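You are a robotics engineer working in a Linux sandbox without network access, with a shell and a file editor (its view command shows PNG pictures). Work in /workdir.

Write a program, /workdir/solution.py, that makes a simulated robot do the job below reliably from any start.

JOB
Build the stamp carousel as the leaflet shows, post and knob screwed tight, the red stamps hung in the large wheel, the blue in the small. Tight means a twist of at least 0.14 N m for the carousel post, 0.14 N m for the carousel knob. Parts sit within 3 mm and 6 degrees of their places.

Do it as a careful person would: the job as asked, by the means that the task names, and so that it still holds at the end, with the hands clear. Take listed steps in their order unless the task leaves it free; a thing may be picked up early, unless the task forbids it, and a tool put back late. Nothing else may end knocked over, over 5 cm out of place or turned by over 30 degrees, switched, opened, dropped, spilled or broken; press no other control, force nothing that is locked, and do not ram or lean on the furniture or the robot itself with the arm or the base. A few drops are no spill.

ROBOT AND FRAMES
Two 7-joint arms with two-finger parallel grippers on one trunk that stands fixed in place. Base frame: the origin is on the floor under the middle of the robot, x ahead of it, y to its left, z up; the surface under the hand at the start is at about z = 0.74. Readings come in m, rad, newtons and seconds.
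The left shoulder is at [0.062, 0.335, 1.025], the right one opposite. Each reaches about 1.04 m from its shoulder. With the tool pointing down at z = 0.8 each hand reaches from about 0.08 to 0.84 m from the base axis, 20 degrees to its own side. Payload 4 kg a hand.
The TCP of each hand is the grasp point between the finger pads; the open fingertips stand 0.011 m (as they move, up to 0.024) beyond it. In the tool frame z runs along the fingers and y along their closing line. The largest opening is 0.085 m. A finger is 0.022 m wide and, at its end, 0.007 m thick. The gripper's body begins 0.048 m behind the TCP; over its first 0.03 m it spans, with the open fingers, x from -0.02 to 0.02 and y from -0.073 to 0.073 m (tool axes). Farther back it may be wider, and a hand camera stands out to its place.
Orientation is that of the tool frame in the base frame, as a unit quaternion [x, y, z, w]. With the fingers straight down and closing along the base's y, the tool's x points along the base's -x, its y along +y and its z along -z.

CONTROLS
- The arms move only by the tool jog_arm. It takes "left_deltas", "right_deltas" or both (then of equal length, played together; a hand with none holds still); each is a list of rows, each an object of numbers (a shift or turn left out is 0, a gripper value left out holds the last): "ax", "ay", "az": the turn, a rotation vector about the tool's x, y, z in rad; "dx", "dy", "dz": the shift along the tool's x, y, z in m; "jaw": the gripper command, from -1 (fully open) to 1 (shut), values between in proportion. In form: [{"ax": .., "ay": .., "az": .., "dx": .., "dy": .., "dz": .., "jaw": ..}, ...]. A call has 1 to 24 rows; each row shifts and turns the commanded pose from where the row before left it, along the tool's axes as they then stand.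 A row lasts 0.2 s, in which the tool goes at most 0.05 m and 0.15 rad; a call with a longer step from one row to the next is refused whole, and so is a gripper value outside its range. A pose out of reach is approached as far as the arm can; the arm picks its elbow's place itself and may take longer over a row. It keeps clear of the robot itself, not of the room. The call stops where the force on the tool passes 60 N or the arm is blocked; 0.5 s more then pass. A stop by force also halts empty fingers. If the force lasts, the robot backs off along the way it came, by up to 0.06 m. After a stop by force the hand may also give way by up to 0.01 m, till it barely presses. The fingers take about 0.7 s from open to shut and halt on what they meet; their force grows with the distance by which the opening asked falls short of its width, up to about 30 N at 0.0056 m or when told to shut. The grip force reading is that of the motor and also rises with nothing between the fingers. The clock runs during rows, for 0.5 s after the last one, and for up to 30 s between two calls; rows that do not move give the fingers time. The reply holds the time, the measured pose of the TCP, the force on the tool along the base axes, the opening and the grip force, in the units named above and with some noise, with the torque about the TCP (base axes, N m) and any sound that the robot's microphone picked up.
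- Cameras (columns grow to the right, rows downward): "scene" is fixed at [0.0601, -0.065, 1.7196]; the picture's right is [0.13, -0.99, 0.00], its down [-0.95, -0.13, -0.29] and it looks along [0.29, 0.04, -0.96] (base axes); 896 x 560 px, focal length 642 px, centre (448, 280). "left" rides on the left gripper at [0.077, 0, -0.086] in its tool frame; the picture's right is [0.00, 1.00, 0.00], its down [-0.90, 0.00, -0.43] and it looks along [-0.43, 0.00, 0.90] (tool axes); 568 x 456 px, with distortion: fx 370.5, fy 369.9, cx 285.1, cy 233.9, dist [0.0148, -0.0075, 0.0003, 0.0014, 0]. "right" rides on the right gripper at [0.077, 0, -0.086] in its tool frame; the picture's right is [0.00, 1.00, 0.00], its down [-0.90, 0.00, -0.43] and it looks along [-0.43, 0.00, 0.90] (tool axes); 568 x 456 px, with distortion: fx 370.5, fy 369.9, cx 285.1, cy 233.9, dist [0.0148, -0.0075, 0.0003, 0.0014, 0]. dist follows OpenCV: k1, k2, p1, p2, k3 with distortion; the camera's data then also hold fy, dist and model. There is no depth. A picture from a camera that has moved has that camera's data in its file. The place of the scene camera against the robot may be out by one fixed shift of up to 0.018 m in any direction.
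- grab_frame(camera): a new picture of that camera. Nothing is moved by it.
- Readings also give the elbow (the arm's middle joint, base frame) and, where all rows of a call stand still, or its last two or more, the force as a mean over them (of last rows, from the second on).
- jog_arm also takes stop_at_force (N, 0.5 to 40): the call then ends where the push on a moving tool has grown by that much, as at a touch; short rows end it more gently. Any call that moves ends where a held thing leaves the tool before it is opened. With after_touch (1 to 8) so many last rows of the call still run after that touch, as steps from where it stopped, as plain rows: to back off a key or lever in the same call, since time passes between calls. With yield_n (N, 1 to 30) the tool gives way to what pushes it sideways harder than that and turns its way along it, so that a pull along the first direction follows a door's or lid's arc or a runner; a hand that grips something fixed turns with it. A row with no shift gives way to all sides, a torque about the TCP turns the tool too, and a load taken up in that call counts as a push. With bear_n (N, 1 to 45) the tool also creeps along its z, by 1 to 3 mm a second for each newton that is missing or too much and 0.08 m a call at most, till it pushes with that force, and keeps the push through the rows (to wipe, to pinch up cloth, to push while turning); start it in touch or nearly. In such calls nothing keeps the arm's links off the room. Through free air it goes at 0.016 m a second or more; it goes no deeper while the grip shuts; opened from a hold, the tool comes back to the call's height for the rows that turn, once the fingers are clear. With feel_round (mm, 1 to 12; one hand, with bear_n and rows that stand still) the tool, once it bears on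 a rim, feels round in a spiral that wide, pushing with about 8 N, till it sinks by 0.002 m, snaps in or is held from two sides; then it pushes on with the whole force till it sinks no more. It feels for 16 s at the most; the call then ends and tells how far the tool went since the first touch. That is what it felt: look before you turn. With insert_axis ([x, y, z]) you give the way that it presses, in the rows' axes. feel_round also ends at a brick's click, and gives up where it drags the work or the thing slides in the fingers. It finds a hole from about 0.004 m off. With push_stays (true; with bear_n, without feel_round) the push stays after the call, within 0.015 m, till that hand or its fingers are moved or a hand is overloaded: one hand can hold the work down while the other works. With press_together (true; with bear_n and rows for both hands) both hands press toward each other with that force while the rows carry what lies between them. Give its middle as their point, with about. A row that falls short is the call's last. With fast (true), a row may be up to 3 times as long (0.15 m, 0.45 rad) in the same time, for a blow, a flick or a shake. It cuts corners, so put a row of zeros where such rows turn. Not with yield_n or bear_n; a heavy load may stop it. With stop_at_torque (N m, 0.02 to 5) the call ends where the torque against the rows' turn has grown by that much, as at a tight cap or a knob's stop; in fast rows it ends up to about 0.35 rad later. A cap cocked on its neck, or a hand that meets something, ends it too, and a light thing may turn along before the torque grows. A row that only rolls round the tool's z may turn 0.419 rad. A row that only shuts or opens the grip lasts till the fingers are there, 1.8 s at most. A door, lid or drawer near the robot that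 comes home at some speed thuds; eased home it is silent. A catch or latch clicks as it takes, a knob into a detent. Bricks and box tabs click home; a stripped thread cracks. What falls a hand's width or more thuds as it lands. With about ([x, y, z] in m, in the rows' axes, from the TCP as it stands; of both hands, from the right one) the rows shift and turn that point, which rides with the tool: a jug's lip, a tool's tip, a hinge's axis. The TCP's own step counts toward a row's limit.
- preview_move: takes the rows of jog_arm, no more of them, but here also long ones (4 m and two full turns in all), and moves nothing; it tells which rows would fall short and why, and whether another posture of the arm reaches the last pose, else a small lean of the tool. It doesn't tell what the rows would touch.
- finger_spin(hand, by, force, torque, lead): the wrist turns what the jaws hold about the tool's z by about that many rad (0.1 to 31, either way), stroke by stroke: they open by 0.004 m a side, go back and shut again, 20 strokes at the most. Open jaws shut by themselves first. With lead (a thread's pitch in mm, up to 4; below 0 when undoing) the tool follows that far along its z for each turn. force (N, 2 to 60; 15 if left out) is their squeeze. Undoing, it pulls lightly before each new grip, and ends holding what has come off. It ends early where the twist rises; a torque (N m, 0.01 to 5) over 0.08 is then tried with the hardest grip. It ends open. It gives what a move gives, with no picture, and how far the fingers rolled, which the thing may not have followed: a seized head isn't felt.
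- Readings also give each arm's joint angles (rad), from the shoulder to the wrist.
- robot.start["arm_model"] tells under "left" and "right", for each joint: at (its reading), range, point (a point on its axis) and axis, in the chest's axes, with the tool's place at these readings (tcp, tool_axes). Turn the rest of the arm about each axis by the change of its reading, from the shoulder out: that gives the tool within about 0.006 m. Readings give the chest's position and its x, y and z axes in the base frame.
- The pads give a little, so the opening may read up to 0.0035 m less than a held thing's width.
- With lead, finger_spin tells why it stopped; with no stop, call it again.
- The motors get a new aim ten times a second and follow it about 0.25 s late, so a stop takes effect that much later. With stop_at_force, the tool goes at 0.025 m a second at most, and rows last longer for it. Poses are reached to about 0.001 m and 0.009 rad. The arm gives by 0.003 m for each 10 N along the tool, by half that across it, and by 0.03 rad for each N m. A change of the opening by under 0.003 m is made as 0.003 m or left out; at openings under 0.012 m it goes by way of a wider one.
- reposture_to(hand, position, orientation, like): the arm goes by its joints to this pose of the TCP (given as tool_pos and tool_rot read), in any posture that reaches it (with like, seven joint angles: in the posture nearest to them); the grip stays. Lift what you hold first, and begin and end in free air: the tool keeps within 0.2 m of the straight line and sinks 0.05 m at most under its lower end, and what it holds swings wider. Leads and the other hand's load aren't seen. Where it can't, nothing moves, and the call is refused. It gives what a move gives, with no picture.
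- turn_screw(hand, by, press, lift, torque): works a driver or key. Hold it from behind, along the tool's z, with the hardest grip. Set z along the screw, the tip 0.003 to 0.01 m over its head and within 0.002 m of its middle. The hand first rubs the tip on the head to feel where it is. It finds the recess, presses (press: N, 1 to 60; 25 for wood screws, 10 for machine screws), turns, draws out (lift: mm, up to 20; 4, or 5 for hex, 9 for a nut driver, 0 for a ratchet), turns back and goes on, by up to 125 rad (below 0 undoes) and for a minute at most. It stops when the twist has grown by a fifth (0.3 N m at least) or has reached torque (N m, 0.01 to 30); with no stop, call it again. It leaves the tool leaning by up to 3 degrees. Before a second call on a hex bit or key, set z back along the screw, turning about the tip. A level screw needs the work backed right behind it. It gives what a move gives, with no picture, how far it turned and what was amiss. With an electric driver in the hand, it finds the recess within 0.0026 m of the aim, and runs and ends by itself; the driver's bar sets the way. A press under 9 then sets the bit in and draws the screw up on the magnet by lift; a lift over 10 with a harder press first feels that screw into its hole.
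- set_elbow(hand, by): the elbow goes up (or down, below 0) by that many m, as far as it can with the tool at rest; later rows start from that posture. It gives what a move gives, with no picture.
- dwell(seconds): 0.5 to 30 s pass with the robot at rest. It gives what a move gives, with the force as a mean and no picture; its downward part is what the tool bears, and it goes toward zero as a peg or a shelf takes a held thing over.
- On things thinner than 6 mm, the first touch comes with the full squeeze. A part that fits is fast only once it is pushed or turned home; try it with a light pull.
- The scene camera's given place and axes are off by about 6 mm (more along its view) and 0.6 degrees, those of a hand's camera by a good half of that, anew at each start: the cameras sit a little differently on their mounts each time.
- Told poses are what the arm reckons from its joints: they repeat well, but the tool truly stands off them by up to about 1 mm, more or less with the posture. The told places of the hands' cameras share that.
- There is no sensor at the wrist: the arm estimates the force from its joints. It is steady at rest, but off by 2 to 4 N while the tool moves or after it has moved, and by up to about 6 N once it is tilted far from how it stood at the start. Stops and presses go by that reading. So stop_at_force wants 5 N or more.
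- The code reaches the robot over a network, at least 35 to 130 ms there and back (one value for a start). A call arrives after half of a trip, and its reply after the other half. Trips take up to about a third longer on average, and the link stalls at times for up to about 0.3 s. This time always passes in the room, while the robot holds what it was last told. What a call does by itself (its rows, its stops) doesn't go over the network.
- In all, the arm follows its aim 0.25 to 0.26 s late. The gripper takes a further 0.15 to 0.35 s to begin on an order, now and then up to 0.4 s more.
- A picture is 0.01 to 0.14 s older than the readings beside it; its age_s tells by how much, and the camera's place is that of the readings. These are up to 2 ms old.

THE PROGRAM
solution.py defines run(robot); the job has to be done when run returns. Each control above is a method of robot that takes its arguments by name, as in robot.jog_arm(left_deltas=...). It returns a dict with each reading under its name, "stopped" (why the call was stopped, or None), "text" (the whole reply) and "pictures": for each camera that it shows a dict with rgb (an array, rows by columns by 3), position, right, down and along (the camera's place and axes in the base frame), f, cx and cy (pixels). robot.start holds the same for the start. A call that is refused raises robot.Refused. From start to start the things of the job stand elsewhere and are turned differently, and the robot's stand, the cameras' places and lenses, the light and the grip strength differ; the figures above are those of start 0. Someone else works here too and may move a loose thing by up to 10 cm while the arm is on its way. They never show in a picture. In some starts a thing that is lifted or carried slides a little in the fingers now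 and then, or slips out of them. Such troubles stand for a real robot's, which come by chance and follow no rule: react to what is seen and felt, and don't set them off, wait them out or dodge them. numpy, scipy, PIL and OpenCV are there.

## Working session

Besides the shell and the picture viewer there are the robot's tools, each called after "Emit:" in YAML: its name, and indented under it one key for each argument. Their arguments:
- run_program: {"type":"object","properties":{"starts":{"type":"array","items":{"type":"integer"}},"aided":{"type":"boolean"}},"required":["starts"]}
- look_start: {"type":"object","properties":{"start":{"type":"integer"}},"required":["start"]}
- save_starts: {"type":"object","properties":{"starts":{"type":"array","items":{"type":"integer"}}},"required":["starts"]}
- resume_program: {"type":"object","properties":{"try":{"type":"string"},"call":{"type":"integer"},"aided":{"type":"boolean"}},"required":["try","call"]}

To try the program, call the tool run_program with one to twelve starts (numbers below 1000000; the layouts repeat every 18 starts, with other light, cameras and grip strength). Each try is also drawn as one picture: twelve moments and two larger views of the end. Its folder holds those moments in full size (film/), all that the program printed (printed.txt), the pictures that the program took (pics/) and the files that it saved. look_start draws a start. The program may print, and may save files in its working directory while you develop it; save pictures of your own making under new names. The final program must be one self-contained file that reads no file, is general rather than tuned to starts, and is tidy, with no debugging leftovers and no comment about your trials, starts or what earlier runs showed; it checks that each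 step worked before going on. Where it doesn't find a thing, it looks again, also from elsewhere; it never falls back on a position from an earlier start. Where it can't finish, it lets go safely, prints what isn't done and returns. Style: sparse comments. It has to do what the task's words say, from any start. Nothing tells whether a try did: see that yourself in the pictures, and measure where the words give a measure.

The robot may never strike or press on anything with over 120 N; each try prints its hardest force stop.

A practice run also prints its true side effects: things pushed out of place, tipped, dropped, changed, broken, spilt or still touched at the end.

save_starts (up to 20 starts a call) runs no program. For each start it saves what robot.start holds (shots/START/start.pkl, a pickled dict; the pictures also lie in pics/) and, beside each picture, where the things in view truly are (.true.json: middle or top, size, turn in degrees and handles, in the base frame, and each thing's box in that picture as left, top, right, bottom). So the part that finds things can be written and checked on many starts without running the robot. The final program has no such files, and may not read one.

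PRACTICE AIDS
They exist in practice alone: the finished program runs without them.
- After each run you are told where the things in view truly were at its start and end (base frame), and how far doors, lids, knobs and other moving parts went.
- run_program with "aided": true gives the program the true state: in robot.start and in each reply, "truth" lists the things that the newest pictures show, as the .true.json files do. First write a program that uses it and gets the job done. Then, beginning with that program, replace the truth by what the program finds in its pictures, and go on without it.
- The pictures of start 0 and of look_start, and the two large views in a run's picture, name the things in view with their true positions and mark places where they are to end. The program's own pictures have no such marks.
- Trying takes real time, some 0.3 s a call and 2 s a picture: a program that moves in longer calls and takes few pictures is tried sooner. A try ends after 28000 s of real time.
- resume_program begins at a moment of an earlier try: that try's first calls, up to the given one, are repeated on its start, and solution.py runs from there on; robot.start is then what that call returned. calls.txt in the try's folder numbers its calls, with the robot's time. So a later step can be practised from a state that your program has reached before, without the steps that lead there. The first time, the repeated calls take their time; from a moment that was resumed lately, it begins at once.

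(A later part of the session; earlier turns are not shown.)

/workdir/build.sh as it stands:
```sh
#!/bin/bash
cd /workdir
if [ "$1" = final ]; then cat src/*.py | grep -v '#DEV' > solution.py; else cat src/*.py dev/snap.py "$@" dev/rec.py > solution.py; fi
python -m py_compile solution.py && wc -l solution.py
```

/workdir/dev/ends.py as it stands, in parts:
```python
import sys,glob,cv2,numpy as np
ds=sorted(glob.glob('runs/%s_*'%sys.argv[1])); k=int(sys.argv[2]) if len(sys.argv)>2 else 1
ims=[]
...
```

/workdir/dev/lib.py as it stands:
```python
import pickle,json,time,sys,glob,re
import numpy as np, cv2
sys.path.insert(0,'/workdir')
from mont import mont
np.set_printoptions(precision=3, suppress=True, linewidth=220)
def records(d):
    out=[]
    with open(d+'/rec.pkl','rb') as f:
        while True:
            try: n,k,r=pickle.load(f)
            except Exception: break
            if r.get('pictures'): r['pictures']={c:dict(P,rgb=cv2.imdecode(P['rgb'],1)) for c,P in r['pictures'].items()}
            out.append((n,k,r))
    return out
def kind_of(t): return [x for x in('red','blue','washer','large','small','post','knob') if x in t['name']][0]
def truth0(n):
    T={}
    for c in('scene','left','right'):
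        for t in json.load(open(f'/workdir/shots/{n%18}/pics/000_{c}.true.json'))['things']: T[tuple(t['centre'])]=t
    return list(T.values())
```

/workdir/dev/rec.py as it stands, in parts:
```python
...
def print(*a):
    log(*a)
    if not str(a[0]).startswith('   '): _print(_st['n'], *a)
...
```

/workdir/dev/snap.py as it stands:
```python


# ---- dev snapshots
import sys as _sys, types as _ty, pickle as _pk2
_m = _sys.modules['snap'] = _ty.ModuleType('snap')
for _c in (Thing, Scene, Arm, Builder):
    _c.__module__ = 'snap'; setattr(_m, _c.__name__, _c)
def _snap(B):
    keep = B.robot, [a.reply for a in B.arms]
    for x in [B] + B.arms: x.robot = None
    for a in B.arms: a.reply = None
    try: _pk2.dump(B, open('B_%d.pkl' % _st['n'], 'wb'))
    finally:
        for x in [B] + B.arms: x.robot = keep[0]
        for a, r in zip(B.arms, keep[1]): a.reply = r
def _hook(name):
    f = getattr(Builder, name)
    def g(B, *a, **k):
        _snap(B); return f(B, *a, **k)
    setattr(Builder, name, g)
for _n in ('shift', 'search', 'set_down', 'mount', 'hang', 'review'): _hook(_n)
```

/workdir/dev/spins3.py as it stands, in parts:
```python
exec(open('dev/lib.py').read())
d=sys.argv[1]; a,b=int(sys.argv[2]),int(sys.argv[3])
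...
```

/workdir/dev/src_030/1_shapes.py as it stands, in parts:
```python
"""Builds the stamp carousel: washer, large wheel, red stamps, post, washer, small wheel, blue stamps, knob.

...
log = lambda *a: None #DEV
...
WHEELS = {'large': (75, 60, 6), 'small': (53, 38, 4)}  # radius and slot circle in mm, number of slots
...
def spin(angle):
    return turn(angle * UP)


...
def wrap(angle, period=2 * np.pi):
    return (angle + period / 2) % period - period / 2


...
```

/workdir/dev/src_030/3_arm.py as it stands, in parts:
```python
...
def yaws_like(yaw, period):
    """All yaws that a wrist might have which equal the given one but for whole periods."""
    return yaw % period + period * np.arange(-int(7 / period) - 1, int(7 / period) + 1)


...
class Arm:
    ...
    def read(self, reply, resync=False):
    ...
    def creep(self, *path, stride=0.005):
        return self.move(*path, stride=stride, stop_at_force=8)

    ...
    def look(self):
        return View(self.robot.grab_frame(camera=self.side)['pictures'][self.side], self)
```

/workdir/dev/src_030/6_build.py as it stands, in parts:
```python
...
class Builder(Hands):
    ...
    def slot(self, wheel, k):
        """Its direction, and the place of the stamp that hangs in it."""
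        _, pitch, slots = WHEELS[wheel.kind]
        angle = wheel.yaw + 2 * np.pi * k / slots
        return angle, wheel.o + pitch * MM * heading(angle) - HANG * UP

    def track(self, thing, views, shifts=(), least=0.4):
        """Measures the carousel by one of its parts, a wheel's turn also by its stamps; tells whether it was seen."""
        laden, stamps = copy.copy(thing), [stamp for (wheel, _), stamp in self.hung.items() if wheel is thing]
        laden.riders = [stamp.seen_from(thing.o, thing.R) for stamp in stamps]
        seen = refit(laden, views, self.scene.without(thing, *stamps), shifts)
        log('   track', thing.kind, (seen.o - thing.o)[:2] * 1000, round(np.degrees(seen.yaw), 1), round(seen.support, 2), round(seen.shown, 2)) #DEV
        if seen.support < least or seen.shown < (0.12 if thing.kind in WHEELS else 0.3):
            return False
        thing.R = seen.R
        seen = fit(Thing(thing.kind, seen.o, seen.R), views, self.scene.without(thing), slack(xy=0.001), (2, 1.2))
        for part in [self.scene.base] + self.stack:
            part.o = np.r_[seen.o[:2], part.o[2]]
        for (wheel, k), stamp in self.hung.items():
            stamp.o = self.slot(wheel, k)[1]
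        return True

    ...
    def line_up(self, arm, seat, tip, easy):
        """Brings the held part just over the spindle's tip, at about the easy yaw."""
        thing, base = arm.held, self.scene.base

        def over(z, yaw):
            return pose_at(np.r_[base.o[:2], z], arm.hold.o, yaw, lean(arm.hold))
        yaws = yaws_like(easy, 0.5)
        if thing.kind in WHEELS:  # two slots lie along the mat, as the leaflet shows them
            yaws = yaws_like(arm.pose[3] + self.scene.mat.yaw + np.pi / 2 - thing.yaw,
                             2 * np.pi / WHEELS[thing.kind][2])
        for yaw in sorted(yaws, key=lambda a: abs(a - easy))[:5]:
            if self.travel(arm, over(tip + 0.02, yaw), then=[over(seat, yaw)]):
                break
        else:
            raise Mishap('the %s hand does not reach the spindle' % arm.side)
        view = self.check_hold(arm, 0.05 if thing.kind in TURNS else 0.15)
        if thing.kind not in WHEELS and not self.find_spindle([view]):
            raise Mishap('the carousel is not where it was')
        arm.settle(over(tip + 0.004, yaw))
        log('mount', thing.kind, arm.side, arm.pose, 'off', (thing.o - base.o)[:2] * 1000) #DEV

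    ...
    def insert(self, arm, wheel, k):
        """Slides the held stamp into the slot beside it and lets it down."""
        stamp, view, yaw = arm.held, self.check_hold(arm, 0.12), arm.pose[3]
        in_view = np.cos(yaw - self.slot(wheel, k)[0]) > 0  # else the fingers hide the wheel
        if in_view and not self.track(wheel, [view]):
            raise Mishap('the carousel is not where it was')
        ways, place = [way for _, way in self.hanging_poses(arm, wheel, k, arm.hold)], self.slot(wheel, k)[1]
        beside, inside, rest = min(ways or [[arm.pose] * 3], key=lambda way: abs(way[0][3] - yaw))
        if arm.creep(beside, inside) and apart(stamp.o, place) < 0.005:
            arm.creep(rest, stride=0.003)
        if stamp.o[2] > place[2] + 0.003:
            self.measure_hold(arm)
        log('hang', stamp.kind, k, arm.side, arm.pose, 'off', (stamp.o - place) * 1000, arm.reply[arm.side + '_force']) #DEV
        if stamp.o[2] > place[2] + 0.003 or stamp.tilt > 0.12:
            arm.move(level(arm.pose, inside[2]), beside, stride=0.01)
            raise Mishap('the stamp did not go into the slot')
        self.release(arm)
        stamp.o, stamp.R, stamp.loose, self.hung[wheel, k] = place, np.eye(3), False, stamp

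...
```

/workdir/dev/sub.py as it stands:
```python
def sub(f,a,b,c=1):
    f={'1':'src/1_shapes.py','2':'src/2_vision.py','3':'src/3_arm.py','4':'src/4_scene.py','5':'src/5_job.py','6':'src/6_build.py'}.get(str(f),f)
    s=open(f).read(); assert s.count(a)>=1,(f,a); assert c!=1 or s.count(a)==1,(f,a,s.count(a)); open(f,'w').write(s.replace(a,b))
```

```bash
cd /workdir && python - <<'E'
exec(open('dev/sub.py').read())
sub(6,"""    def track(self, thing, views""","""    def drift(self, wheel):
        \"\"\"How far the wheel is turned from the leaflet's picture, in which two slots lie along the mat.\"\"\"
        return wrap(wheel.yaw - self.scene.mat.yaw - np.pi / 2, 2 * np.pi / WHEELS[wheel.kind][2])

    def follow_wheels(self):
        for (wheel, k), stamp in self.hung.items():
            stamp.o = self.slot(wheel, k)[1]

    def track(self, thing, views""")
sub(6,"""            part.o = np.r_[seen.o[:2], part.o[2]]
        for (wheel, k), stamp in self.hung.items():
            stamp.o = self.slot(wheel, k)[1]
""","""            part.o = np.r_[seen.o[:2], part.o[2]]
        self.follow_wheels()
""")
sub(6,"""        if thing.kind in WHEELS:  # two slots lie along the mat, as the leaflet shows them
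            yaws = yaws_like(arm.pose[3] + self.scene.mat.yaw + np.pi / 2 - thing.yaw,
                             2 * np.pi / WHEELS[thing.kind][2])
""","""        if thing.kind in WHEELS:
            yaws = yaws_like(arm.pose[3] - self.drift(thing), 2 * np.pi / WHEELS[thing.kind][2])
""")
sub(6,"""        \"\"\"Slides the held stamp into the slot beside it and lets it down.\"\"\"
""","""        \"\"\"Slides the held stamp into the slot beside it, turns the wheel back by it if need be, and lets it down.\"\"\"
""")
sub(6,"""            arm.creep(rest, stride=0.003)
        if stamp.o[2] > place[2] + 0.003:
""","""            wheel.R = spin(wheel.yaw - np.clip(self.drift(wheel), -0.06, 0.06))
            self.follow_wheels()
            shift, place = np.r_[self.slot(wheel, k)[1] - place, 0, 0], self.slot(wheel, k)[1]
            log('   steer', shift[:2] * 1000) #DEV
            arm.creep(inside + shift, rest + shift, stride=0.003)
        if stamp.o[2] > place[2] + 0.003:
""")
E
./build.sh
cat > dev/finals.py <<'E'
exec(open('dev/lib.py').read())
import glob
for d in sorted(glob.glob('runs/%s_*'%sys.argv[1])):
    R=records(d); seen={}
    idx=[i for i,(n,k,r) in enumerate(R) if n=='grab_frame'][-3:]
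    for i in range(idx[0],len(R)):
        tr=R[i][2].get('truth') or []
        if isinstance(tr,dict): tr=tr.get('things',tr)
        for t in tr:
            key=next((k for k in seen if k[0]==t['name'] and np.linalg.norm(np.subtract(k[1],t['centre']))<0.008),(t['name'],tuple(t['centre'])))
            seen[key]=t
    T=list(seen.values()); out=[]
    for wn,sn,r,n in (('large wheel','red knob stamp',.06,6),('small wheel','blue knob stamp',.038,4)):
        w=next(t for t in T if t['name']==wn); y=w[[x for x in w if 'turn' in x or 'yaw' in x][0]]
        S=np.array([t['centre'] for t in T if t['name']==sn]); e=[]
        for yy in (y,-90):
            P=np.array([w['centre'][:2]+r*np.array([np.cos(a),np.sin(a)]) for a in np.radians(yy)+np.arange(n)*2*np.pi/n])
            e.append(np.linalg.norm(S[:,None,:2]-P,axis=2).min(1).max()*1000)
        out.append('%s drift %+3.0f n %d z %s in-wheel %.1f nominal %.1f'%(wn[:5],(y+90+180/n)%(360/n)-180/n,len(S),sorted(set(S[:,2].tolist())),*e))
    print(d[-8:],' | '.join(out),[ (t['name'][-4:],t['centre'][2]) for t in T if t['name'][-4:] in('post','knob','sher')])
E
python dev/finals.py 031; python dev/finals.py 029
```

```text
1758 solution.py
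start142 large drift  -4 n 6 z [0.826] in-wheel 2.0 nominal 4.2 | small drift  -1 n 4 z [0.929] in-wheel 1.3 nominal 2.0 [('sher', 0.935), ('sher', 0.831), ('post', 0.914), ('knob', 0.977)]
start143 large drift  +4 n 6 z [0.826] in-wheel 1.3 nominal 4.5 | small drift  +1 n 4 z [0.929] in-wheel 1.2 nominal 1.0 [('sher', 0.935), ('sher', 0.831), ('post', 0.914), ('knob', 0.977)]
start144 large drift  +1 n 6 z [0.826] in-wheel 1.0 nominal 2.0 | small drift  +1 n 4 z [0.929] in-wheel 1.2 nominal 1.4 [('sher', 0.831), ('sher', 0.935), ('post', 0.914), ('knob', 0.977)]
start145 large drift  -2 n 6 z [0.826] in-wheel 1.2 nominal 2.3 | small drift  +0 n 4 z [0.929] in-wheel 1.4 nominal 1.4 [('sher', 0.831), ('sher', 0.935), ('post', 0.914), ('knob', 0.977)]
start146 large drift  -4 n 6 z [0.826] in-wheel 2.0 nominal 6.1 | small drift  +0 n 4 z [0.929] in-wheel 1.4 nominal 1.4 [('sher', 0.831), ('sher', 0.935), ('post', 0.914), ('knob', 0.977)]
start147 large drift  -1 n 6 z [0.826] in-wheel 1.7 nominal 2.0 | small drift  +0 n 4 z [0.929] in-wheel 1.4 nominal 1.4 [('sher', 0.935), ('sher', 0.831), ('post', 0.914), ('knob', 0.977)]
start148 large drift  -1 n 6 z [0.826] in-wheel 1.5 nominal 2.2 | small drift  +0 n 4 z [0.929] in-wheel 1.4 nominal 1.4 [('sher', 0.831), ('sher', 0.935), ('post', 0.914), ('knob', 0.977)]
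start149 large drift  -2 n 6 z [0.826] in-wheel 1.5 nominal 3.2 | small drift  -2 n 4 z [0.929] in-wheel 1.6 nominal 1.4 [('sher', 0.935), ('sher', 0.831), ('post', 0.914), ('knob', 0.977)]
start150 large drift  -5 n 6 z [0.826] in-wheel 1.4 nominal 6.3 | small drift  +2 n 4 z [0.929] in-wheel 1.3 nominal 2.2 [('sher', 0.935), ('sher', 0.831), ('post', 0.914), ('knob', 0.977)]
start151 large drift  -1 n 6 z [0.826] in-wheel 1.5 nominal 2.0 | small drift  +0 n 4 z [0.929] in-wheel 1.4 nominal 1.4 [('sher', 0.935), ('sher', 0.831), ('post', 0.914), ('knob', 0.977)]
start152 large drift  +0 n 6 z [0.826] in-wheel 2.0 nominal 2.0 | small drift  +2 n 4 z [0.929] in-wheel 1.2 nominal 2.2 [('sher', 0.831), ('sher', 0.935), ('post', 0.914), ('knob', 0.977)]
start153 large drift  +1 n 6 z [0.826] in-wheel 1.4 nominal 2.2 | small drift  +0 n 4 z [0.929] in-wheel 1.4 nominal 1.4 [('sher', 0.831), ('sher', 0.935), ('post', 0.914), ('knob', 0.977)]
start127 large drift  +0 n 6 z [0.826] in-wheel 1.4 nominal 1.4 | small drift  -2 n 4 z [0.929] in-wheel 1.2 nominal 2.2 [('sher', 0.831), ('sher', 0.935), ('post', 0.914), ('knob', 0.977)]
start131 large drift  -2 n 6 z [0.826] in-wheel 1.2 nominal 3.0 | small drift  +1 n 4 z [0.929] in-wheel 1.0 nominal 1.4 [('sher', 0.935), ('sher', 0.831), ('post', 0.914), ('knob', 0.977)]
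start132 large drift  -1 n 6 z [0.826] in-wheel 1.4 nominal 2.2 | small drift  +0 n 4 z [0.929] in-wheel 1.4 nominal 1.4 [('sher', 0.935), ('sher', 0.831), ('post', 0.914), ('knob', 0.977)]
start133 large drift  -1 n 6 z [0.826] in-wheel 2.4 nominal 2.0 | small drift  +1 n 4 z [0.929] in-wheel 1.0 nominal 1.4 [('sher', 0.935), ('sher', 0.831), ('post', 0.914), ('knob', 0.977)]
start134 large drift  +1 n 6 z [0.826] in-wheel 1.4 nominal 2.2 | small drift  -1 n 4 z [0.929] in-wheel 1.2 nominal 1.4 [('sher', 0.831), ('sher', 0.935), ('post', 0.914), ('knob', 0.977)]
start135 large drift  +2 n 6 z [0.826] in-wheel 1.2 nominal 2.2 | small drift  -2 n 4 z [0.929] in-wheel 1.9 nominal 3.2 [('sher', 0.831), ('sher', 0.935), ('post', 0.914), ('knob', 0.977)]
start136 large drift  +3 n 6 z [0.826] in-wheel 0.9 nominal 4.0 | small drift  -2 n 4 z [0.929] in-wheel 1.2 nominal 2.2 [('sher', 0.935), ('sher', 0.831), ('post', 0.914), ('knob', 0.977)]
start137 large drift  +2 n 6 z [0.826] in-wheel 1.3 nominal 3.2 | small drift  -2 n 4 z [0.929] in-wheel 1.6 nominal 2.0 [('sher', 0.831), ('sher', 0.935), ('post', 0.914), ('knob', 0.977)]
start138 large drift  -1 n 6 z [0.826] in-wheel 1.4 nominal 2.2 | small drift  -2 n 4 z [0.929] in-wheel 1.7 nominal 3.0 [('sher', 0.831), ('sher', 0.935), ('post', 0.914), ('knob', 0.977)]
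start139 large drift  -3 n 6 z [0.826] in-wheel 1.4 nominal 4.5 | small drift  -7 n 4 z [0.929] in-wheel 1.8 nominal 5.1 [('sher', 0.935), ('post', 0.914), ('knob', 0.977)]
start140 large drift  +1 n 6 z [0.826] in-wheel 1.4 nominal 2.2 | small drift  -1 n 4 z [0.929] in-wheel 1.7 nominal 2.2 [('sher', 0.935), ('sher', 0.831), ('post', 0.914), ('knob', 0.977)]
start141 large drift  +2 n 6 z [0.826] in-wheel 1.8 nominal 3.2 | small drift  +0 n 4 z [0.929] in-wheel 1.0 nominal 1.0 [('sher', 0.831), ('sher', 0.935), ('post', 0.914), ('knob', 0.977)]
```

Emit:
run_program:
  starts: [154,155,157,159,160,161,162,164,165,167,168,171]
  aided: true

```text
start 154: the program ran to its end; ended at 1047 s after 475 calls; force stops 0; side effects: none; picture: runs/032_start154/film.png
truly, at the start (base frame, m): brass washer middle [0.488, -0.085, 0.759], turned -90.0 degrees; large wheel middle [0.521, 0.27, 0.76], turned -90.0 degrees; red knob stamp middle [0.438, 0.39, 0.771], turned 106.0 degrees; red knob stamp middle [0.395, 0.183, 0.78], turned 145.0 degrees; red knob stamp middle [0.432, -0.035, 0.78], turned -158.0 degrees; red knob stamp middle [0.297, 0.375, 0.771], turned 23.0 degrees; red knob stamp middle [0.319, 0.15, 0.78], turned -23.0 degrees; red knob stamp middle [0.321, 0.062, 0.78], turned 106.0 degrees; brass washer middle [0.428, -0.085, 0.759], turned -90.0 degrees; small wheel middle [0.503, -0.177, 0.76], turned -179.0 degrees; blue knob stamp middle [0.358, -0.215, 0.78], turned 167.0 degrees; blue knob stamp middle [0.384, -0.017, 0.78], turned -70.0 degrees; blue knob stamp middle [0.338, -0.004, 0.78], turned 158.0 degrees; blue knob stamp middle [0.34, -0.09, 0.78], turned -14.0 degrees; carousel post middle [0.563, -0.08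, 0.806], turned 90.0 degrees; carousel knob middle [0.56, 0.09, 0.765], turned -102.0 degrees
truly, at the end (base frame, m): large wheel middle [0.472, 0.06, 0.845], turned -90.0 degrees; red knob stamp middle [0.421, 0.09, 0.826], turned 105.0 degrees; red knob stamp middle [0.525, 0.089, 0.826], turned 101.0 degrees; red knob stamp middle [0.473, -0.001, 0.826], turned -144.0 degrees; red knob stamp middle [0.473, 0.12, 0.826], turned 36.0 degrees; red knob stamp middle [0.421, 0.03, 0.826], turned 38.0 degrees; red knob stamp middle [0.523, 0.03, 0.826], turned 167.0 degrees; small wheel middle [0.473, 0.06, 0.948], turned 179.0 degrees; blue knob stamp middle [0.471, 0.023, 0.929], turned 148.0 degrees; blue knob stamp middle [0.435, 0.06, 0.929], turned -73.0 degrees; blue knob stamp middle [0.473, 0.097, 0.929], turned 142.0 degrees; blue knob stamp middle [0.51, 0.059, 0.929], turned -79.0 degrees; carousel post middle [0.473, 0.06, 0.914], turned 86.0 degrees; carousel knob middle [0.473, 0.06, 0.977], turned -150.0 degrees; folded yellow t-shirt middle [0.463, -0.385, 0.771], turned -89.0 degrees; folded yellow t-shirt middle [0.473, -0.38, 0.75], turned -91.0 degrees
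474 The carousel is built.
real 1790 cpu 73

start 155: the program ran to its end; ended at 919 s after 410 calls; force stops 0; side effects: none; picture: runs/032_start155/film.png
truly, at the start (base frame, m): brass washer middle [0.488, -0.135, 0.759], turned -90.0 degrees; large wheel middle [0.521, 0.22, 0.76], turned -90.0 degrees; red knob stamp middle [0.349, 0.307, 0.78], turned -61.0 degrees; red knob stamp middle [0.316, 0.202, 0.78], turned 138.0 degrees; red knob stamp middle [0.356, 0.043, 0.78], turned 99.0 degrees; red knob stamp middle [0.415, 0.274, 0.78], turned -90.0 degrees; red knob stamp middle [0.593, 0.088, 0.78], turned -113.0 degrees; red knob stamp middle [0.376, -0.1, 0.78], turned 0.0 degrees; brass washer middle [0.428, -0.135, 0.759], turned -90.0 degrees; small wheel middle [0.533, -0.225, 0.76], turned -90.0 degrees; blue knob stamp middle [0.381, -0.22, 0.78], turned -161.0 degrees; blue knob stamp middle [0.4, -0.274, 0.78], turned -52.0 degrees; blue knob stamp middle [0.37, -0.145, 0.78], turned -3.0 degrees; blue knob stamp middle [0.447, -0.179, 0.78], turned 47.0 degrees; carousel post middle [0.563, -0.13, 0.806], turned 90.0 degrees; carousel knob middle [0.305, -0.048, 0.765], turned 29.0 degrees
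truly, at the end (base frame, m): large wheel middle [0.472, 0.01, 0.845], turned -90.0 degrees; red knob stamp middle [0.472, 0.069, 0.826], turned -32.0 degrees; red knob stamp middle [0.421, 0.039, 0.826], turned -45.0 degrees; red knob stamp middle [0.523, 0.039, 0.826], turned 100.0 degrees; carousel post middle [0.473, 0.01, 0.914], turned 87.0 degrees; folded yellow t-shirt middle [0.463, -0.435, 0.771], turned -89.0 degrees; folded yellow t-shirt middle [0.473, -0.43, 0.75], turned -91.0 degrees
409 The carousel is built.
real 1672 cpu 56

start 157: the program ran to its end; ended at 1041 s after 463 calls; force stops 0; side effects: none; picture: runs/032_start157/film.png
truly, at the start (base frame, m): brass washer middle [0.538, -0.085, 0.759], turned -90.0 degrees; large wheel middle [0.571, 0.27, 0.76], turned -90.0 degrees; red knob stamp middle [0.463, 0.475, 0.771], turned 74.0 degrees; red knob stamp middle [0.375, 0.142, 0.78], turned -20.0 degrees; red knob stamp middle [0.404, 0.264, 0.78], turned -49.0 degrees; red knob stamp middle [0.415, 0.375, 0.771], turned -26.0 degrees; red knob stamp middle [0.41, -0.061, 0.78], turned 70.0 degrees; red knob stamp middle [0.423, -0.108, 0.78], turned 166.0 degrees; brass washer middle [0.478, -0.085, 0.759], turned -90.0 degrees; small wheel middle [0.583, -0.175, 0.76], turned -90.0 degrees; blue knob stamp middle [0.371, -0.224, 0.78], turned -27.0 degrees; blue knob stamp middle [0.362, -0.069, 0.78], turned 67.0 degrees; blue knob stamp middle [0.629, -0.024, 0.78], turned 99.0 degrees; blue knob stamp middle [0.501, -0.232, 0.78], turned -99.0 degrees; carousel post middle [0.613, -0.08, 0.806], turned 90.0 degrees; carousel knob middle [0.723, 0.022, 0.758], turned 84.0 degrees
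truly, at the end (base frame, m): large wheel middle [0.523, 0.06, 0.845], turned -90.0 degrees; red knob stamp middle [0.523, 0.12, 0.826], turned 74.0 degrees; red knob stamp middle [0.575, 0.089, 0.826], turned -138.0 degrees; red knob stamp middle [0.472, 0.03, 0.826], turned -4.0 degrees; red knob stamp middle [0.472, 0.09, 0.826], turned -25.0 degrees; red knob stamp middle [0.575, 0.03, 0.826], turned 85.0 degrees; red knob stamp middle [0.524, 0.001, 0.826], turned -180.0 degrees; small wheel middle [0.524, 0.06, 0.948], turned -90.0 degrees; blue knob stamp middle [0.524, 0.023, 0.929], turned -30.0 degrees; blue knob stamp middle [0.561, 0.061, 0.929], turned -24.0 degrees; blue knob stamp middle [0.523, 0.097, 0.929], turned 82.0 degrees; blue knob stamp middle [0.487, 0.06, 0.929], turned -113.0 degrees; carousel post middle [0.523, 0.06, 0.914], turned 87.0 degrees; carousel knob middle [0.523, 0.06, 0.977], turned -101.0 degrees; folded yellow t-shirt middle [0.513, -0.384, 0.771], turned -89.0 degrees; folded yellow t-shirt middle [0.523, -0.38, 0.75], turned -91.0 degrees
462 The carousel is built.
real 1819 cpu 75

start 159: the program ran to its end; ended at 949 s after 431 calls; force stops 0; side effects: none; picture: runs/032_start159/film.png
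truly, at the start (base frame, m): brass washer middle [0.438, -0.185, 0.759], turned -90.0 degrees; large wheel middle [0.471, 0.17, 0.76], turned -90.0 degrees; red knob stamp middle [0.324, 0.208, 0.78], turned 141.0 degrees; red knob stamp middle [0.297, -0.077, 0.78], turned 140.0 degrees; red knob stamp middle [0.351, 0.153, 0.78], turned 157.0 degrees; red knob stamp middle [0.547, 0.285, 0.771], turned 132.0 degrees; red knob stamp middle [0.294, 0.15, 0.78], turned -13.0 degrees; red knob stamp middle [0.295, -0.005, 0.78], turned 42.0 degrees; brass washer middle [0.378, -0.185, 0.759], turned -90.0 degrees; small wheel middle [0.524, -0.289, 0.76], turned 89.0 degrees; blue knob stamp middle [0.453, -0.143, 0.78], turned 162.0 degrees; blue knob stamp middle [0.404, -0.234, 0.78], turned -116.0 degrees; blue knob stamp middle [0.311, -0.155, 0.78], turned -105.0 degrees; blue knob stamp middle [0.35, -0.33, 0.78], turned -134.0 degrees; carousel post middle [0.513, -0.18, 0.806], turned 90.0 degrees; carousel knob middle [0.426, -0.325, 0.765], turned 78.0 degrees
truly, at the end (base frame, m): large wheel middle [0.422, -0.041, 0.845], turned -90.0 degrees; red knob stamp middle [0.371, -0.012, 0.826], turned 140.0 degrees; red knob stamp middle [0.423, -0.1, 0.826], turned 170.0 degrees; red knob stamp middle [0.37, -0.071, 0.826], turned -145.0 degrees; red knob stamp middle [0.474, -0.011, 0.826], turned -26.0 degrees; red knob stamp middle [0.474, -0.07, 0.826], turned 72.0 degrees; small wheel middle [0.422, -0.041, 0.948], turned 91.0 degrees; blue knob stamp middle [0.42, -0.003, 0.929], turned -168.0 degrees; blue knob stamp middle [0.385, -0.041, 0.929], turned -115.0 degrees; blue knob stamp middle [0.459, -0.039, 0.929], turned 33.0 degrees;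 blue knob stamp middle [0.423, -0.078, 0.929], turned -132.0 degrees; carousel post middle [0.422, -0.04, 0.914], turned 85.0 degrees; carousel knob middle [0.422, -0.04, 0.977], turned 74.0 degrees; folded yellow t-shirt middle [0.413, -0.485, 0.771], turned -89.0 degrees; folded yellow t-shirt middle [0.423, -0.481, 0.75], turned -91.0 degrees
430 The carousel is built.
real 1718 cpu 62

start 160: the program ran to its end; ended at 1005 s after 451 calls; force stops 0; side effects: none; picture: runs/032_start160/film.png
truly, at the start (base frame, m): brass washer middle [0.538, -0.085, 0.759], turned -90.0 degrees; large wheel middle [0.571, 0.27, 0.76], turned -90.0 degrees; red knob stamp middle [0.352, 0.398, 0.771], turned -109.0 degrees; red knob stamp middle [0.421, 0.0, 0.78], turned -63.0 degrees; red knob stamp middle [0.371, -0.006, 0.78], turned -162.0 degrees; red knob stamp middle [0.449, 0.395, 0.771], turned -164.0 degrees; red knob stamp middle [0.397, 0.198, 0.78], turned -91.0 degrees; red knob stamp middle [0.637, 0.067, 0.78], turned 104.0 degrees; brass washer middle [0.478, -0.085, 0.759], turned -90.0 degrees; small wheel middle [0.583, -0.175, 0.76], turned -90.0 degrees; blue knob stamp middle [0.34, -0.151, 0.771], turned -66.0 degrees; blue knob stamp middle [0.387, -0.074, 0.78], turned 66.0 degrees; blue knob stamp middle [0.36, -0.216, 0.78], turned 150.0 degrees; blue knob stamp middle [0.468, -0.197, 0.78], turned 64.0 degrees; carousel post middle [0.613, -0.08, 0.806], turned 90.0 degrees; carousel knob middle [0.355, 0.06, 0.765], turned 87.0 degrees
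truly, at the end (base frame, m): large wheel middle [0.523, 0.06, 0.845], turned -90.0 degrees; red knob stamp middle [0.523, 0.119, 0.826], turned -95.0 degrees; red knob stamp middle [0.574, 0.03, 0.826], turned -88.0 degrees; red knob stamp middle [0.472, 0.09, 0.826], turned -150.0 degrees; red knob stamp middle [0.574, 0.089, 0.826], turned -134.0 degrees; small wheel middle [0.523, 0.06, 0.948], turned -91.0 degrees; blue knob stamp middle [0.56, 0.06, 0.929], turned -127.0 degrees; blue knob stamp middle [0.523, 0.097, 0.929], turned 55.0 degrees; blue knob stamp middle [0.523, 0.023, 0.929], turned 135.0 degrees; blue knob stamp middle [0.486, 0.06, 0.929], turned 61.0 degrees; carousel knob middle [0.523, 0.06, 0.977], turned 131.0 degrees; folded yellow t-shirt middle [0.513, -0.384, 0.771], turned -89.0 degrees; folded yellow t-shirt middle [0.523, -0.38, 0.75], turned -91.0 degrees
283 Trouble: the small wheel is not where it was.
450 The carousel is built.
real 1844 cpu 67

start 161: the program ran to its end; ended at 991 s after 461 calls; force stops 0; side effects: none; picture: runs/032_start161/film.png
truly, at the start (base frame, m): brass washer middle [0.588, -0.135, 0.759], turned -90.0 degrees; large wheel middle [0.621, 0.22, 0.76], turned -90.0 degrees; red knob stamp middle [0.582, 0.351, 0.771], turned 72.0 degrees; red knob stamp middle [0.667, 0.1, 0.78], turned -72.0 degrees; red knob stamp middle [0.426, 0.177, 0.78], turned 139.0 degrees; red knob stamp middle [0.47, 0.345, 0.771], turned -112.0 degrees; red knob stamp middle [0.676, 0.027, 0.78], turned 52.0 degrees; red knob stamp middle [0.427, -0.034, 0.78], turned 36.0 degrees; brass washer middle [0.528, -0.135, 0.759], turned -90.0 degrees; small wheel middle [0.633, -0.225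, 0.76], turned -90.0 degrees; blue knob stamp middle [0.524, -0.267, 0.78], turned -33.0 degrees; blue knob stamp middle [0.451, -0.141, 0.78], turned -28.0 degrees; blue knob stamp middle [0.428, -0.094, 0.78], turned 126.0 degrees; blue knob stamp middle [0.482, -0.046, 0.78], turned 176.0 degrees; carousel post middle [0.663, -0.13, 0.806], turned 90.0 degrees; carousel knob middle [0.389, 0.085, 0.756], turned -160.0 degrees
truly, at the end (base frame, m): red knob stamp middle [0.521, -0.021, 0.826], turned -164.0 degrees; red knob stamp middle [0.572, -0.051, 0.826], turned 78.0 degrees; blue knob stamp middle [0.61, 0.009, 0.929], turned 4.0 degrees; folded yellow t-shirt middle [0.563, -0.435, 0.771], turned -89.0 degrees; folded yellow t-shirt middle [0.573, -0.431, 0.75], turned -91.0 degrees
375 Trouble: the blue stamp slipped out of the fingers.
460 The carousel is built.
real 1753 cpu 69

start 162: the program ran to its end; ended at 1113 s after 515 calls; force stops 0; side effects: none; picture: runs/032_start162/film.png
truly, at the start (base frame, m): brass washer middle [0.438, -0.185, 0.759], turned -90.0 degrees; large wheel middle [0.471, 0.17, 0.76], turned -90.0 degrees; red knob stamp middle [0.322, 0.313, 0.752], turned 22.0 degrees; red knob stamp middle [0.314, 0.008, 0.78], turned -167.0 degrees; red knob stamp middle [0.261, 0.113, 0.78], turned 114.0 degrees; red knob stamp middle [0.394, 0.294, 0.771], turned -115.0 degrees; red knob stamp middle [0.264, 0.197, 0.78], turned -103.0 degrees; red knob stamp middle [0.276, -0.061, 0.78], turned -23.0 degrees; brass washer middle [0.378, -0.185, 0.759], turned -90.0 degrees; small wheel middle [0.453, -0.285, 0.76], turned 1.0 degrees; blue knob stamp middle [0.602, -0.143, 0.751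], turned 88.0 degrees; blue knob stamp middle [0.309, -0.218, 0.78], turned 13.0 degrees; blue knob stamp middle [0.287, -0.15, 0.78], turned -147.0 degrees; blue knob stamp middle [0.535, -0.056, 0.78], turned -12.0 degrees; carousel post middle [0.513, -0.18, 0.806], turned 90.0 degrees; carousel knob middle [0.521, 0.06, 0.765], turned 170.0 degrees
truly, at the end (base frame, m): large wheel middle [0.423, -0.039, 0.845], turned -90.0 degrees; red knob stamp middle [0.372, -0.069, 0.826], turned -20.0 degrees; red knob stamp middle [0.372, -0.01, 0.826], turned -167.0 degrees; red knob stamp middle [0.424, 0.02, 0.826], turned -101.0 degrees; red knob stamp middle [0.475, -0.01, 0.826], turned -118.0 degrees; red knob stamp middle [0.424, -0.099, 0.826], turned -9.0 degrees; small wheel middle [0.423, -0.039, 0.948], turned 0.0 degrees; blue knob stamp middle [0.424, -0.001, 0.929], turned 119.0 degrees; blue knob stamp middle [0.423, -0.076, 0.929], turned -3.0 degrees; blue knob stamp middle [0.386, -0.037, 0.929], turned -165.0 degrees; blue knob stamp middle [0.461, -0.038, 0.929], turned 36.0 degrees; carousel post middle [0.423, -0.039, 0.914], turned 85.0 degrees; carousel knob middle [0.423, -0.039, 0.977], turned 168.0 degrees; folded yellow t-shirt middle [0.413, -0.485, 0.771], turned -89.0 degrees; folded yellow t-shirt middle [0.423, -0.48, 0.75], turned -91.0 degrees
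514 The carousel is built.
real 2007 cpu 91

start 164: the program ran to its end; ended at 1034 s after 468 calls; force stops 0; side effects: none; picture: runs/032_start164/film.png
truly, at the start (base frame, m): brass washer middle [0.538, -0.235, 0.759], turned -90.0 degrees; large wheel middle [0.571, 0.12, 0.76], turned -90.0 degrees; red knob stamp middle [0.365, 0.195, 0.78], turned 85.0 degrees; red knob stamp middle [0.539, -0.19, 0.78], turned -158.0 degrees; red knob stamp middle [0.61, -0.045, 0.78], turned 104.0 degrees; red knob stamp middle [0.366, 0.246, 0.771], turned -30.0 degrees; red knob stamp middle [0.394, 0.098, 0.78], turned -22.0 degrees; red knob stamp middle [0.388, -0.015, 0.78], turned -167.0 degrees; brass washer middle [0.478, -0.235, 0.759], turned -90.0 degrees; small wheel middle [0.582, -0.341, 0.76], turned -177.0 degrees; blue knob stamp middle [0.394, -0.25, 0.78], turned -60.0 degrees; blue knob stamp middle [0.44, -0.367, 0.78], turned -145.0 degrees; blue knob stamp middle [0.667, -0.173, 0.771], turned 80.0 degrees; blue knob stamp middle [0.492, -0.338, 0.78], turned 74.0 degrees; carousel post middle [0.613, -0.23, 0.806], turned 90.0 degrees; carousel knob middle [0.456, 0.048, 0.765], turned -153.0 degrees
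truly, at the end (base frame, m): large wheel middle [0.523, -0.09, 0.845], turned -91.0 degrees; red knob stamp middle [0.525, -0.031, 0.826], turned 85.0 degrees; red knob stamp middle [0.471, -0.118, 0.826], turned -142.0 degrees; red knob stamp middle [0.522, -0.15, 0.826], turned 148.0 degrees; red knob stamp middle [0.472, -0.061, 0.826], turned -37.0 degrees; red knob stamp middle [0.575, -0.062, 0.826], turned -83.0 degrees; red knob stamp middle [0.574, -0.121, 0.826], turned -108.0 degrees; small wheel middle [0.524, -0.09, 0.948], turned -178.0 degrees; blue knob stamp middle [0.522, -0.053, 0.929], turned -120.0 degrees; blue knob stamp middle [0.526, -0.127, 0.929], turned -143.0 degrees; blue knob stamp middle [0.561, -0.09, 0.929], turned -125.0 degrees; blue knob stamp middle [0.487, -0.092, 0.929], turned 78.0 degrees; carousel post middle [0.523, -0.09, 0.914], turned 90.0 degrees; carousel knob middle [0.523, -0.09, 0.977], turned -152.0 degrees; folded yellow t-shirt middle [0.513, -0.534, 0.771], turned -89.0 degrees; folded yellow t-shirt middle [0.523, -0.53, 0.75], turned -91.0 degrees
386 Trouble: the blue stamp slipped out of the fingers.
467 The carousel is built.
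real 1773 cpu 73

start 165: the program ran to its end; ended at 987 s after 451 calls; force stops 0; side effects: none; picture: runs/032_start165/film.png
truly, at the start (base frame, m): brass washer middle [0.538, -0.085, 0.759], turned -90.0 degrees; large wheel middle [0.571, 0.27, 0.76], turned -90.0 degrees; red knob stamp middle [0.468, 0.299, 0.78], turned 97.0 degrees; red knob stamp middle [0.379, 0.229, 0.78], turned 145.0 degrees; red knob stamp middle [0.428, -0.013, 0.78], turned -155.0 degrees; red knob stamp middle [0.475, 0.393, 0.771], turned -170.0 degrees; red knob stamp middle [0.532, -0.031, 0.78], turned -127.0 degrees; red knob stamp middle [0.63, -0.013, 0.78], turned -158.0 degrees; brass washer middle [0.478, -0.085, 0.759], turned -90.0 degrees; small wheel middle [0.501, -0.195, 0.76], turned 4.0 degrees; blue knob stamp middle [0.395, 0.112, 0.78], turned -171.0 degrees; blue knob stamp middle [0.394, -0.077, 0.78], turned -46.0 degrees; blue knob stamp middle [0.358, -0.009, 0.78], turned 177.0 degrees; blue knob stamp middle [0.338, -0.23, 0.771], turned 39.0 degrees; carousel post middle [0.613, -0.08, 0.806], turned 90.0 degrees; carousel knob middle [0.636, 0.055, 0.765], turned -36.0 degrees
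truly, at the end (base frame, m): large wheel middle [0.523, 0.06, 0.845], turned -92.0 degrees; red knob stamp middle [0.473, 0.09, 0.826], turned 108.0 degrees; red knob stamp middle [0.577, 0.087, 0.826], turned 116.0 degrees; red knob stamp middle [0.47, 0.033, 0.826], turned -141.0 degrees; red knob stamp middle [0.526, 0.118, 0.826], turned -172.0 degrees; red knob stamp middle [0.522, -0.001, 0.826], turned -70.0 degrees; red knob stamp middle [0.573, 0.028, 0.826], turned -114.0 degrees; small wheel middle [0.524, 0.059, 0.948], turned 0.0 degrees; blue knob stamp middle [0.525, 0.097, 0.929], turned 174.0 degrees; blue knob stamp middle [0.561, 0.06, 0.929], turned -136.0 degrees; blue knob stamp middle [0.486, 0.059, 0.929], turned -124.0 degrees; blue knob stamp middle [0.524, 0.021, 0.929], turned 37.0 degrees; carousel post middle [0.523, 0.059, 0.914], turned 86.0 degrees; carousel knob middle [0.523, 0.059, 0.977], turned 39.0 degrees; folded yellow t-shirt middle [0.513, -0.385, 0.771], turned -89.0 degrees; folded yellow t-shirt middle [0.523, -0.381, 0.75], turned -91.0 degrees
450 The carousel is built.
real 1826 cpu 70

start 167: the program ran to its end; ended at 1082 s after 488 calls; force stops 0; side effects: none; picture: runs/032_start167/film.png
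truly, at the start (base frame, m): brass washer middle [0.488, -0.035, 0.759], turned -90.0 degrees; large wheel middle [0.513, 0.276, 0.76], turned -174.0 degrees; red knob stamp middle [0.41, 0.446, 0.771], turned 23.0 degrees; red knob stamp middle [0.338, 0.315, 0.78], turned -90.0 degrees; red knob stamp middle [0.393, 0.279, 0.78], turned 44.0 degrees; red knob stamp middle [0.346, 0.407, 0.78], turned -153.0 degrees; red knob stamp middle [0.32, 0.082, 0.78], turned 94.0 degrees; red knob stamp middle [0.638, 0.128, 0.752], turned -86.0 degrees; brass washer middle [0.428, -0.035, 0.759], turned -90.0 degrees; small wheel middle [0.533, -0.125, 0.76], turned -90.0 degrees; blue knob stamp middle [0.3, -0.203, 0.771], turned -4.0 degrees; blue knob stamp middle [0.313, -0.035, 0.78], turned -76.0 degrees; blue knob stamp middle [0.386, 0.048, 0.78], turned -21.0 degrees; blue knob stamp middle [0.307, -0.139, 0.78], turned -11.0 degrees; carousel post middle [0.563, -0.03, 0.806], turned 90.0 degrees; carousel knob middle [0.381, -0.03, 0.765], turned 98.0 degrees
truly, at the end (base frame, m): large wheel middle [0.472, 0.11, 0.845], turned 150.0 degrees; red knob stamp middle [0.421, 0.14, 0.826], turned 51.0 degrees; red knob stamp middle [0.523, 0.14, 0.826], turned -69.0 degrees; red knob stamp middle [0.472, 0.169, 0.826], turned -139.0 degrees; red knob stamp middle [0.523, 0.08, 0.826], turned 153.0 degrees; small wheel middle [0.473, 0.111, 0.948], turned -90.0 degrees; blue knob stamp middle [0.472, 0.074, 0.929], turned -19.0 degrees; blue knob stamp middle [0.436, 0.11, 0.929], turned -2.0 degrees; blue knob stamp middle [0.474, 0.148, 0.929], turned -19.0 degrees; blue knob stamp middle [0.51, 0.111, 0.929], turned -138.0 degrees; carousel knob middle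 [0.473, 0.11, 0.977], turned 100.0 degrees; folded yellow t-shirt middle [0.463, -0.335, 0.771], turned -89.0 degrees; folded yellow t-shirt middle [0.473, -0.33, 0.75], turned -91.0 degrees
487 The carousel is built.
real 1891 cpu 101

start 168: the program ran to its end; ended at 1029 s after 449 calls; force stops 0; side effects: none; picture: runs/032_start168/film.png
truly, at the start (base frame, m): brass washer middle [0.488, -0.035, 0.759], turned -90.0 degrees; large wheel middle [0.542, 0.27, 0.76], turned -92.0 degrees; red knob stamp middle [0.315, 0.438, 0.771], turned -26.0 degrees; red knob stamp middle [0.344, 0.251, 0.78], turned -150.0 degrees; red knob stamp middle [0.558, 0.138, 0.78], turned -170.0 degrees; red knob stamp middle [0.503, 0.451, 0.771], turned 155.0 degrees; red knob stamp middle [0.398, 0.315, 0.78], turned -90.0 degrees; red knob stamp middle [0.41, 0.016, 0.78], turned -134.0 degrees; brass washer middle [0.428, -0.035, 0.759], turned -90.0 degrees; small wheel middle [0.533, -0.125, 0.76], turned -90.0 degrees; blue knob stamp middle [0.32, 0.151, 0.78], turned 32.0 degrees; blue knob stamp middle [0.381, -0.161, 0.78], turned 3.0 degrees; blue knob stamp middle [0.446, -0.127, 0.78], turned 117.0 degrees; blue knob stamp middle [0.338, -0.102, 0.78], turned -136.0 degrees; carousel post middle [0.563, -0.03, 0.806], turned 90.0 degrees; carousel knob middle [0.288, 0.095, 0.756], turned -46.0 degrees
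truly, at the end (base frame, m): large wheel middle [0.472, 0.111, 0.845], turned -91.0 degrees; red knob stamp middle [0.473, 0.171, 0.826], turned -28.0 degrees; red knob stamp middle [0.471, 0.051, 0.826], turned -58.0 degrees; red knob stamp middle [0.42, 0.083, 0.826], turned -96.0 degrees; red knob stamp middle [0.421, 0.142, 0.826], turned 154.0 degrees; red knob stamp middle [0.524, 0.139, 0.826], turned 150.0 degrees; red knob stamp middle [0.524, 0.08, 0.826], turned -166.0 degrees; small wheel middle [0.472, 0.111, 0.948], turned -89.0 degrees; blue knob stamp middle [0.472, 0.149, 0.929], turned 34.0 degrees; blue knob stamp middle [0.473, 0.074, 0.929], turned 15.0 degrees; blue knob stamp middle [0.509, 0.111, 0.929], turned 113.0 degrees; blue knob stamp middle [0.435, 0.11, 0.929], turned -58.0 degrees; carousel post middle [0.473, 0.11, 0.914], turned 76.0 degrees; carousel knob middle [0.473, 0.11, 0.977], turned -42.0 degrees; folded yellow t-shirt middle [0.463, -0.335, 0.771], turned -89.0 degrees
448 The carousel is built.
real 1740 cpu 66

start 171: the program ran to its end; ended at 1185 s after 601 calls; force stops 0; side effects: none; picture: runs/032_start171/film.png
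truly, at the start (base frame, m): brass washer middle [0.488, -0.135, 0.759], turned -90.0 degrees; large wheel middle [0.521, 0.22, 0.76], turned -90.0 degrees; red knob stamp middle [0.404, 0.366, 0.752], turned -158.0 degrees; red knob stamp middle [0.338, 0.215, 0.78], turned -90.0 degrees; red knob stamp middle [0.578, 0.107, 0.78], turned 145.0 degrees; red knob stamp middle [0.315, 0.351, 0.771], turned 153.0 degrees; red knob stamp middle [0.313, 0.074, 0.78], turned 151.0 degrees; red knob stamp middle [0.642, -0.026, 0.766], turned 21.0 degrees; brass washer middle [0.428, -0.135, 0.759], turned -90.0 degrees; small wheel middle [0.544, -0.215, 0.76], turned 178.0 degrees; blue knob stamp middle [0.442, -0.176, 0.78], turned -171.0 degrees; blue knob stamp middle [0.46, -0.089, 0.78], turned 112.0 degrees; blue knob stamp middle [0.351, -0.032, 0.78], turned -79.0 degrees; blue knob stamp middle [0.311, -0.073, 0.78], turned 93.0 degrees; carousel post middle [0.563, -0.13, 0.806], turned 90.0 degrees; carousel knob middle [0.355, 0.127, 0.765], turned 122.0 degrees
truly, at the end (base frame, m): large wheel middle [0.472, 0.011, 0.845], turned -91.0 degrees; red knob stamp middle [0.422, 0.042, 0.826], turned 131.0 degrees; red knob stamp middle [0.421, -0.018, 0.826], turned -58.0 degrees; red knob stamp middle [0.524, -0.019, 0.826], turned -156.0 degrees; red knob stamp middle [0.472, 0.071, 0.826], turned -180.0 degrees; red knob stamp middle [0.472, -0.048, 0.826], turned 178.0 degrees; red knob stamp middle [0.526, 0.04, 0.826], turned 88.0 degrees; small wheel middle [0.472, 0.012, 0.948], turned 178.0 degrees; blue knob stamp middle [0.471, -0.025, 0.929], turned -172.0 degrees; blue knob stamp middle [0.435, 0.014, 0.929], turned 97.0 degrees;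 blue knob stamp middle [0.474, 0.049, 0.929], turned -53.0 degrees; blue knob stamp middle [0.51, 0.011, 0.929], turned 87.0 degrees; carousel knob middle [0.472, 0.011, 0.977], turned 173.0 degrees; folded yellow t-shirt middle [0.463, -0.435, 0.771], turned -89.0 degrees; folded yellow t-shirt middle [0.473, -0.43, 0.75], turned -91.0 degrees
505 Trouble: the blue stamp slipped out of the fingers.
600 The carousel is built.
real 2033 cpu 102
```

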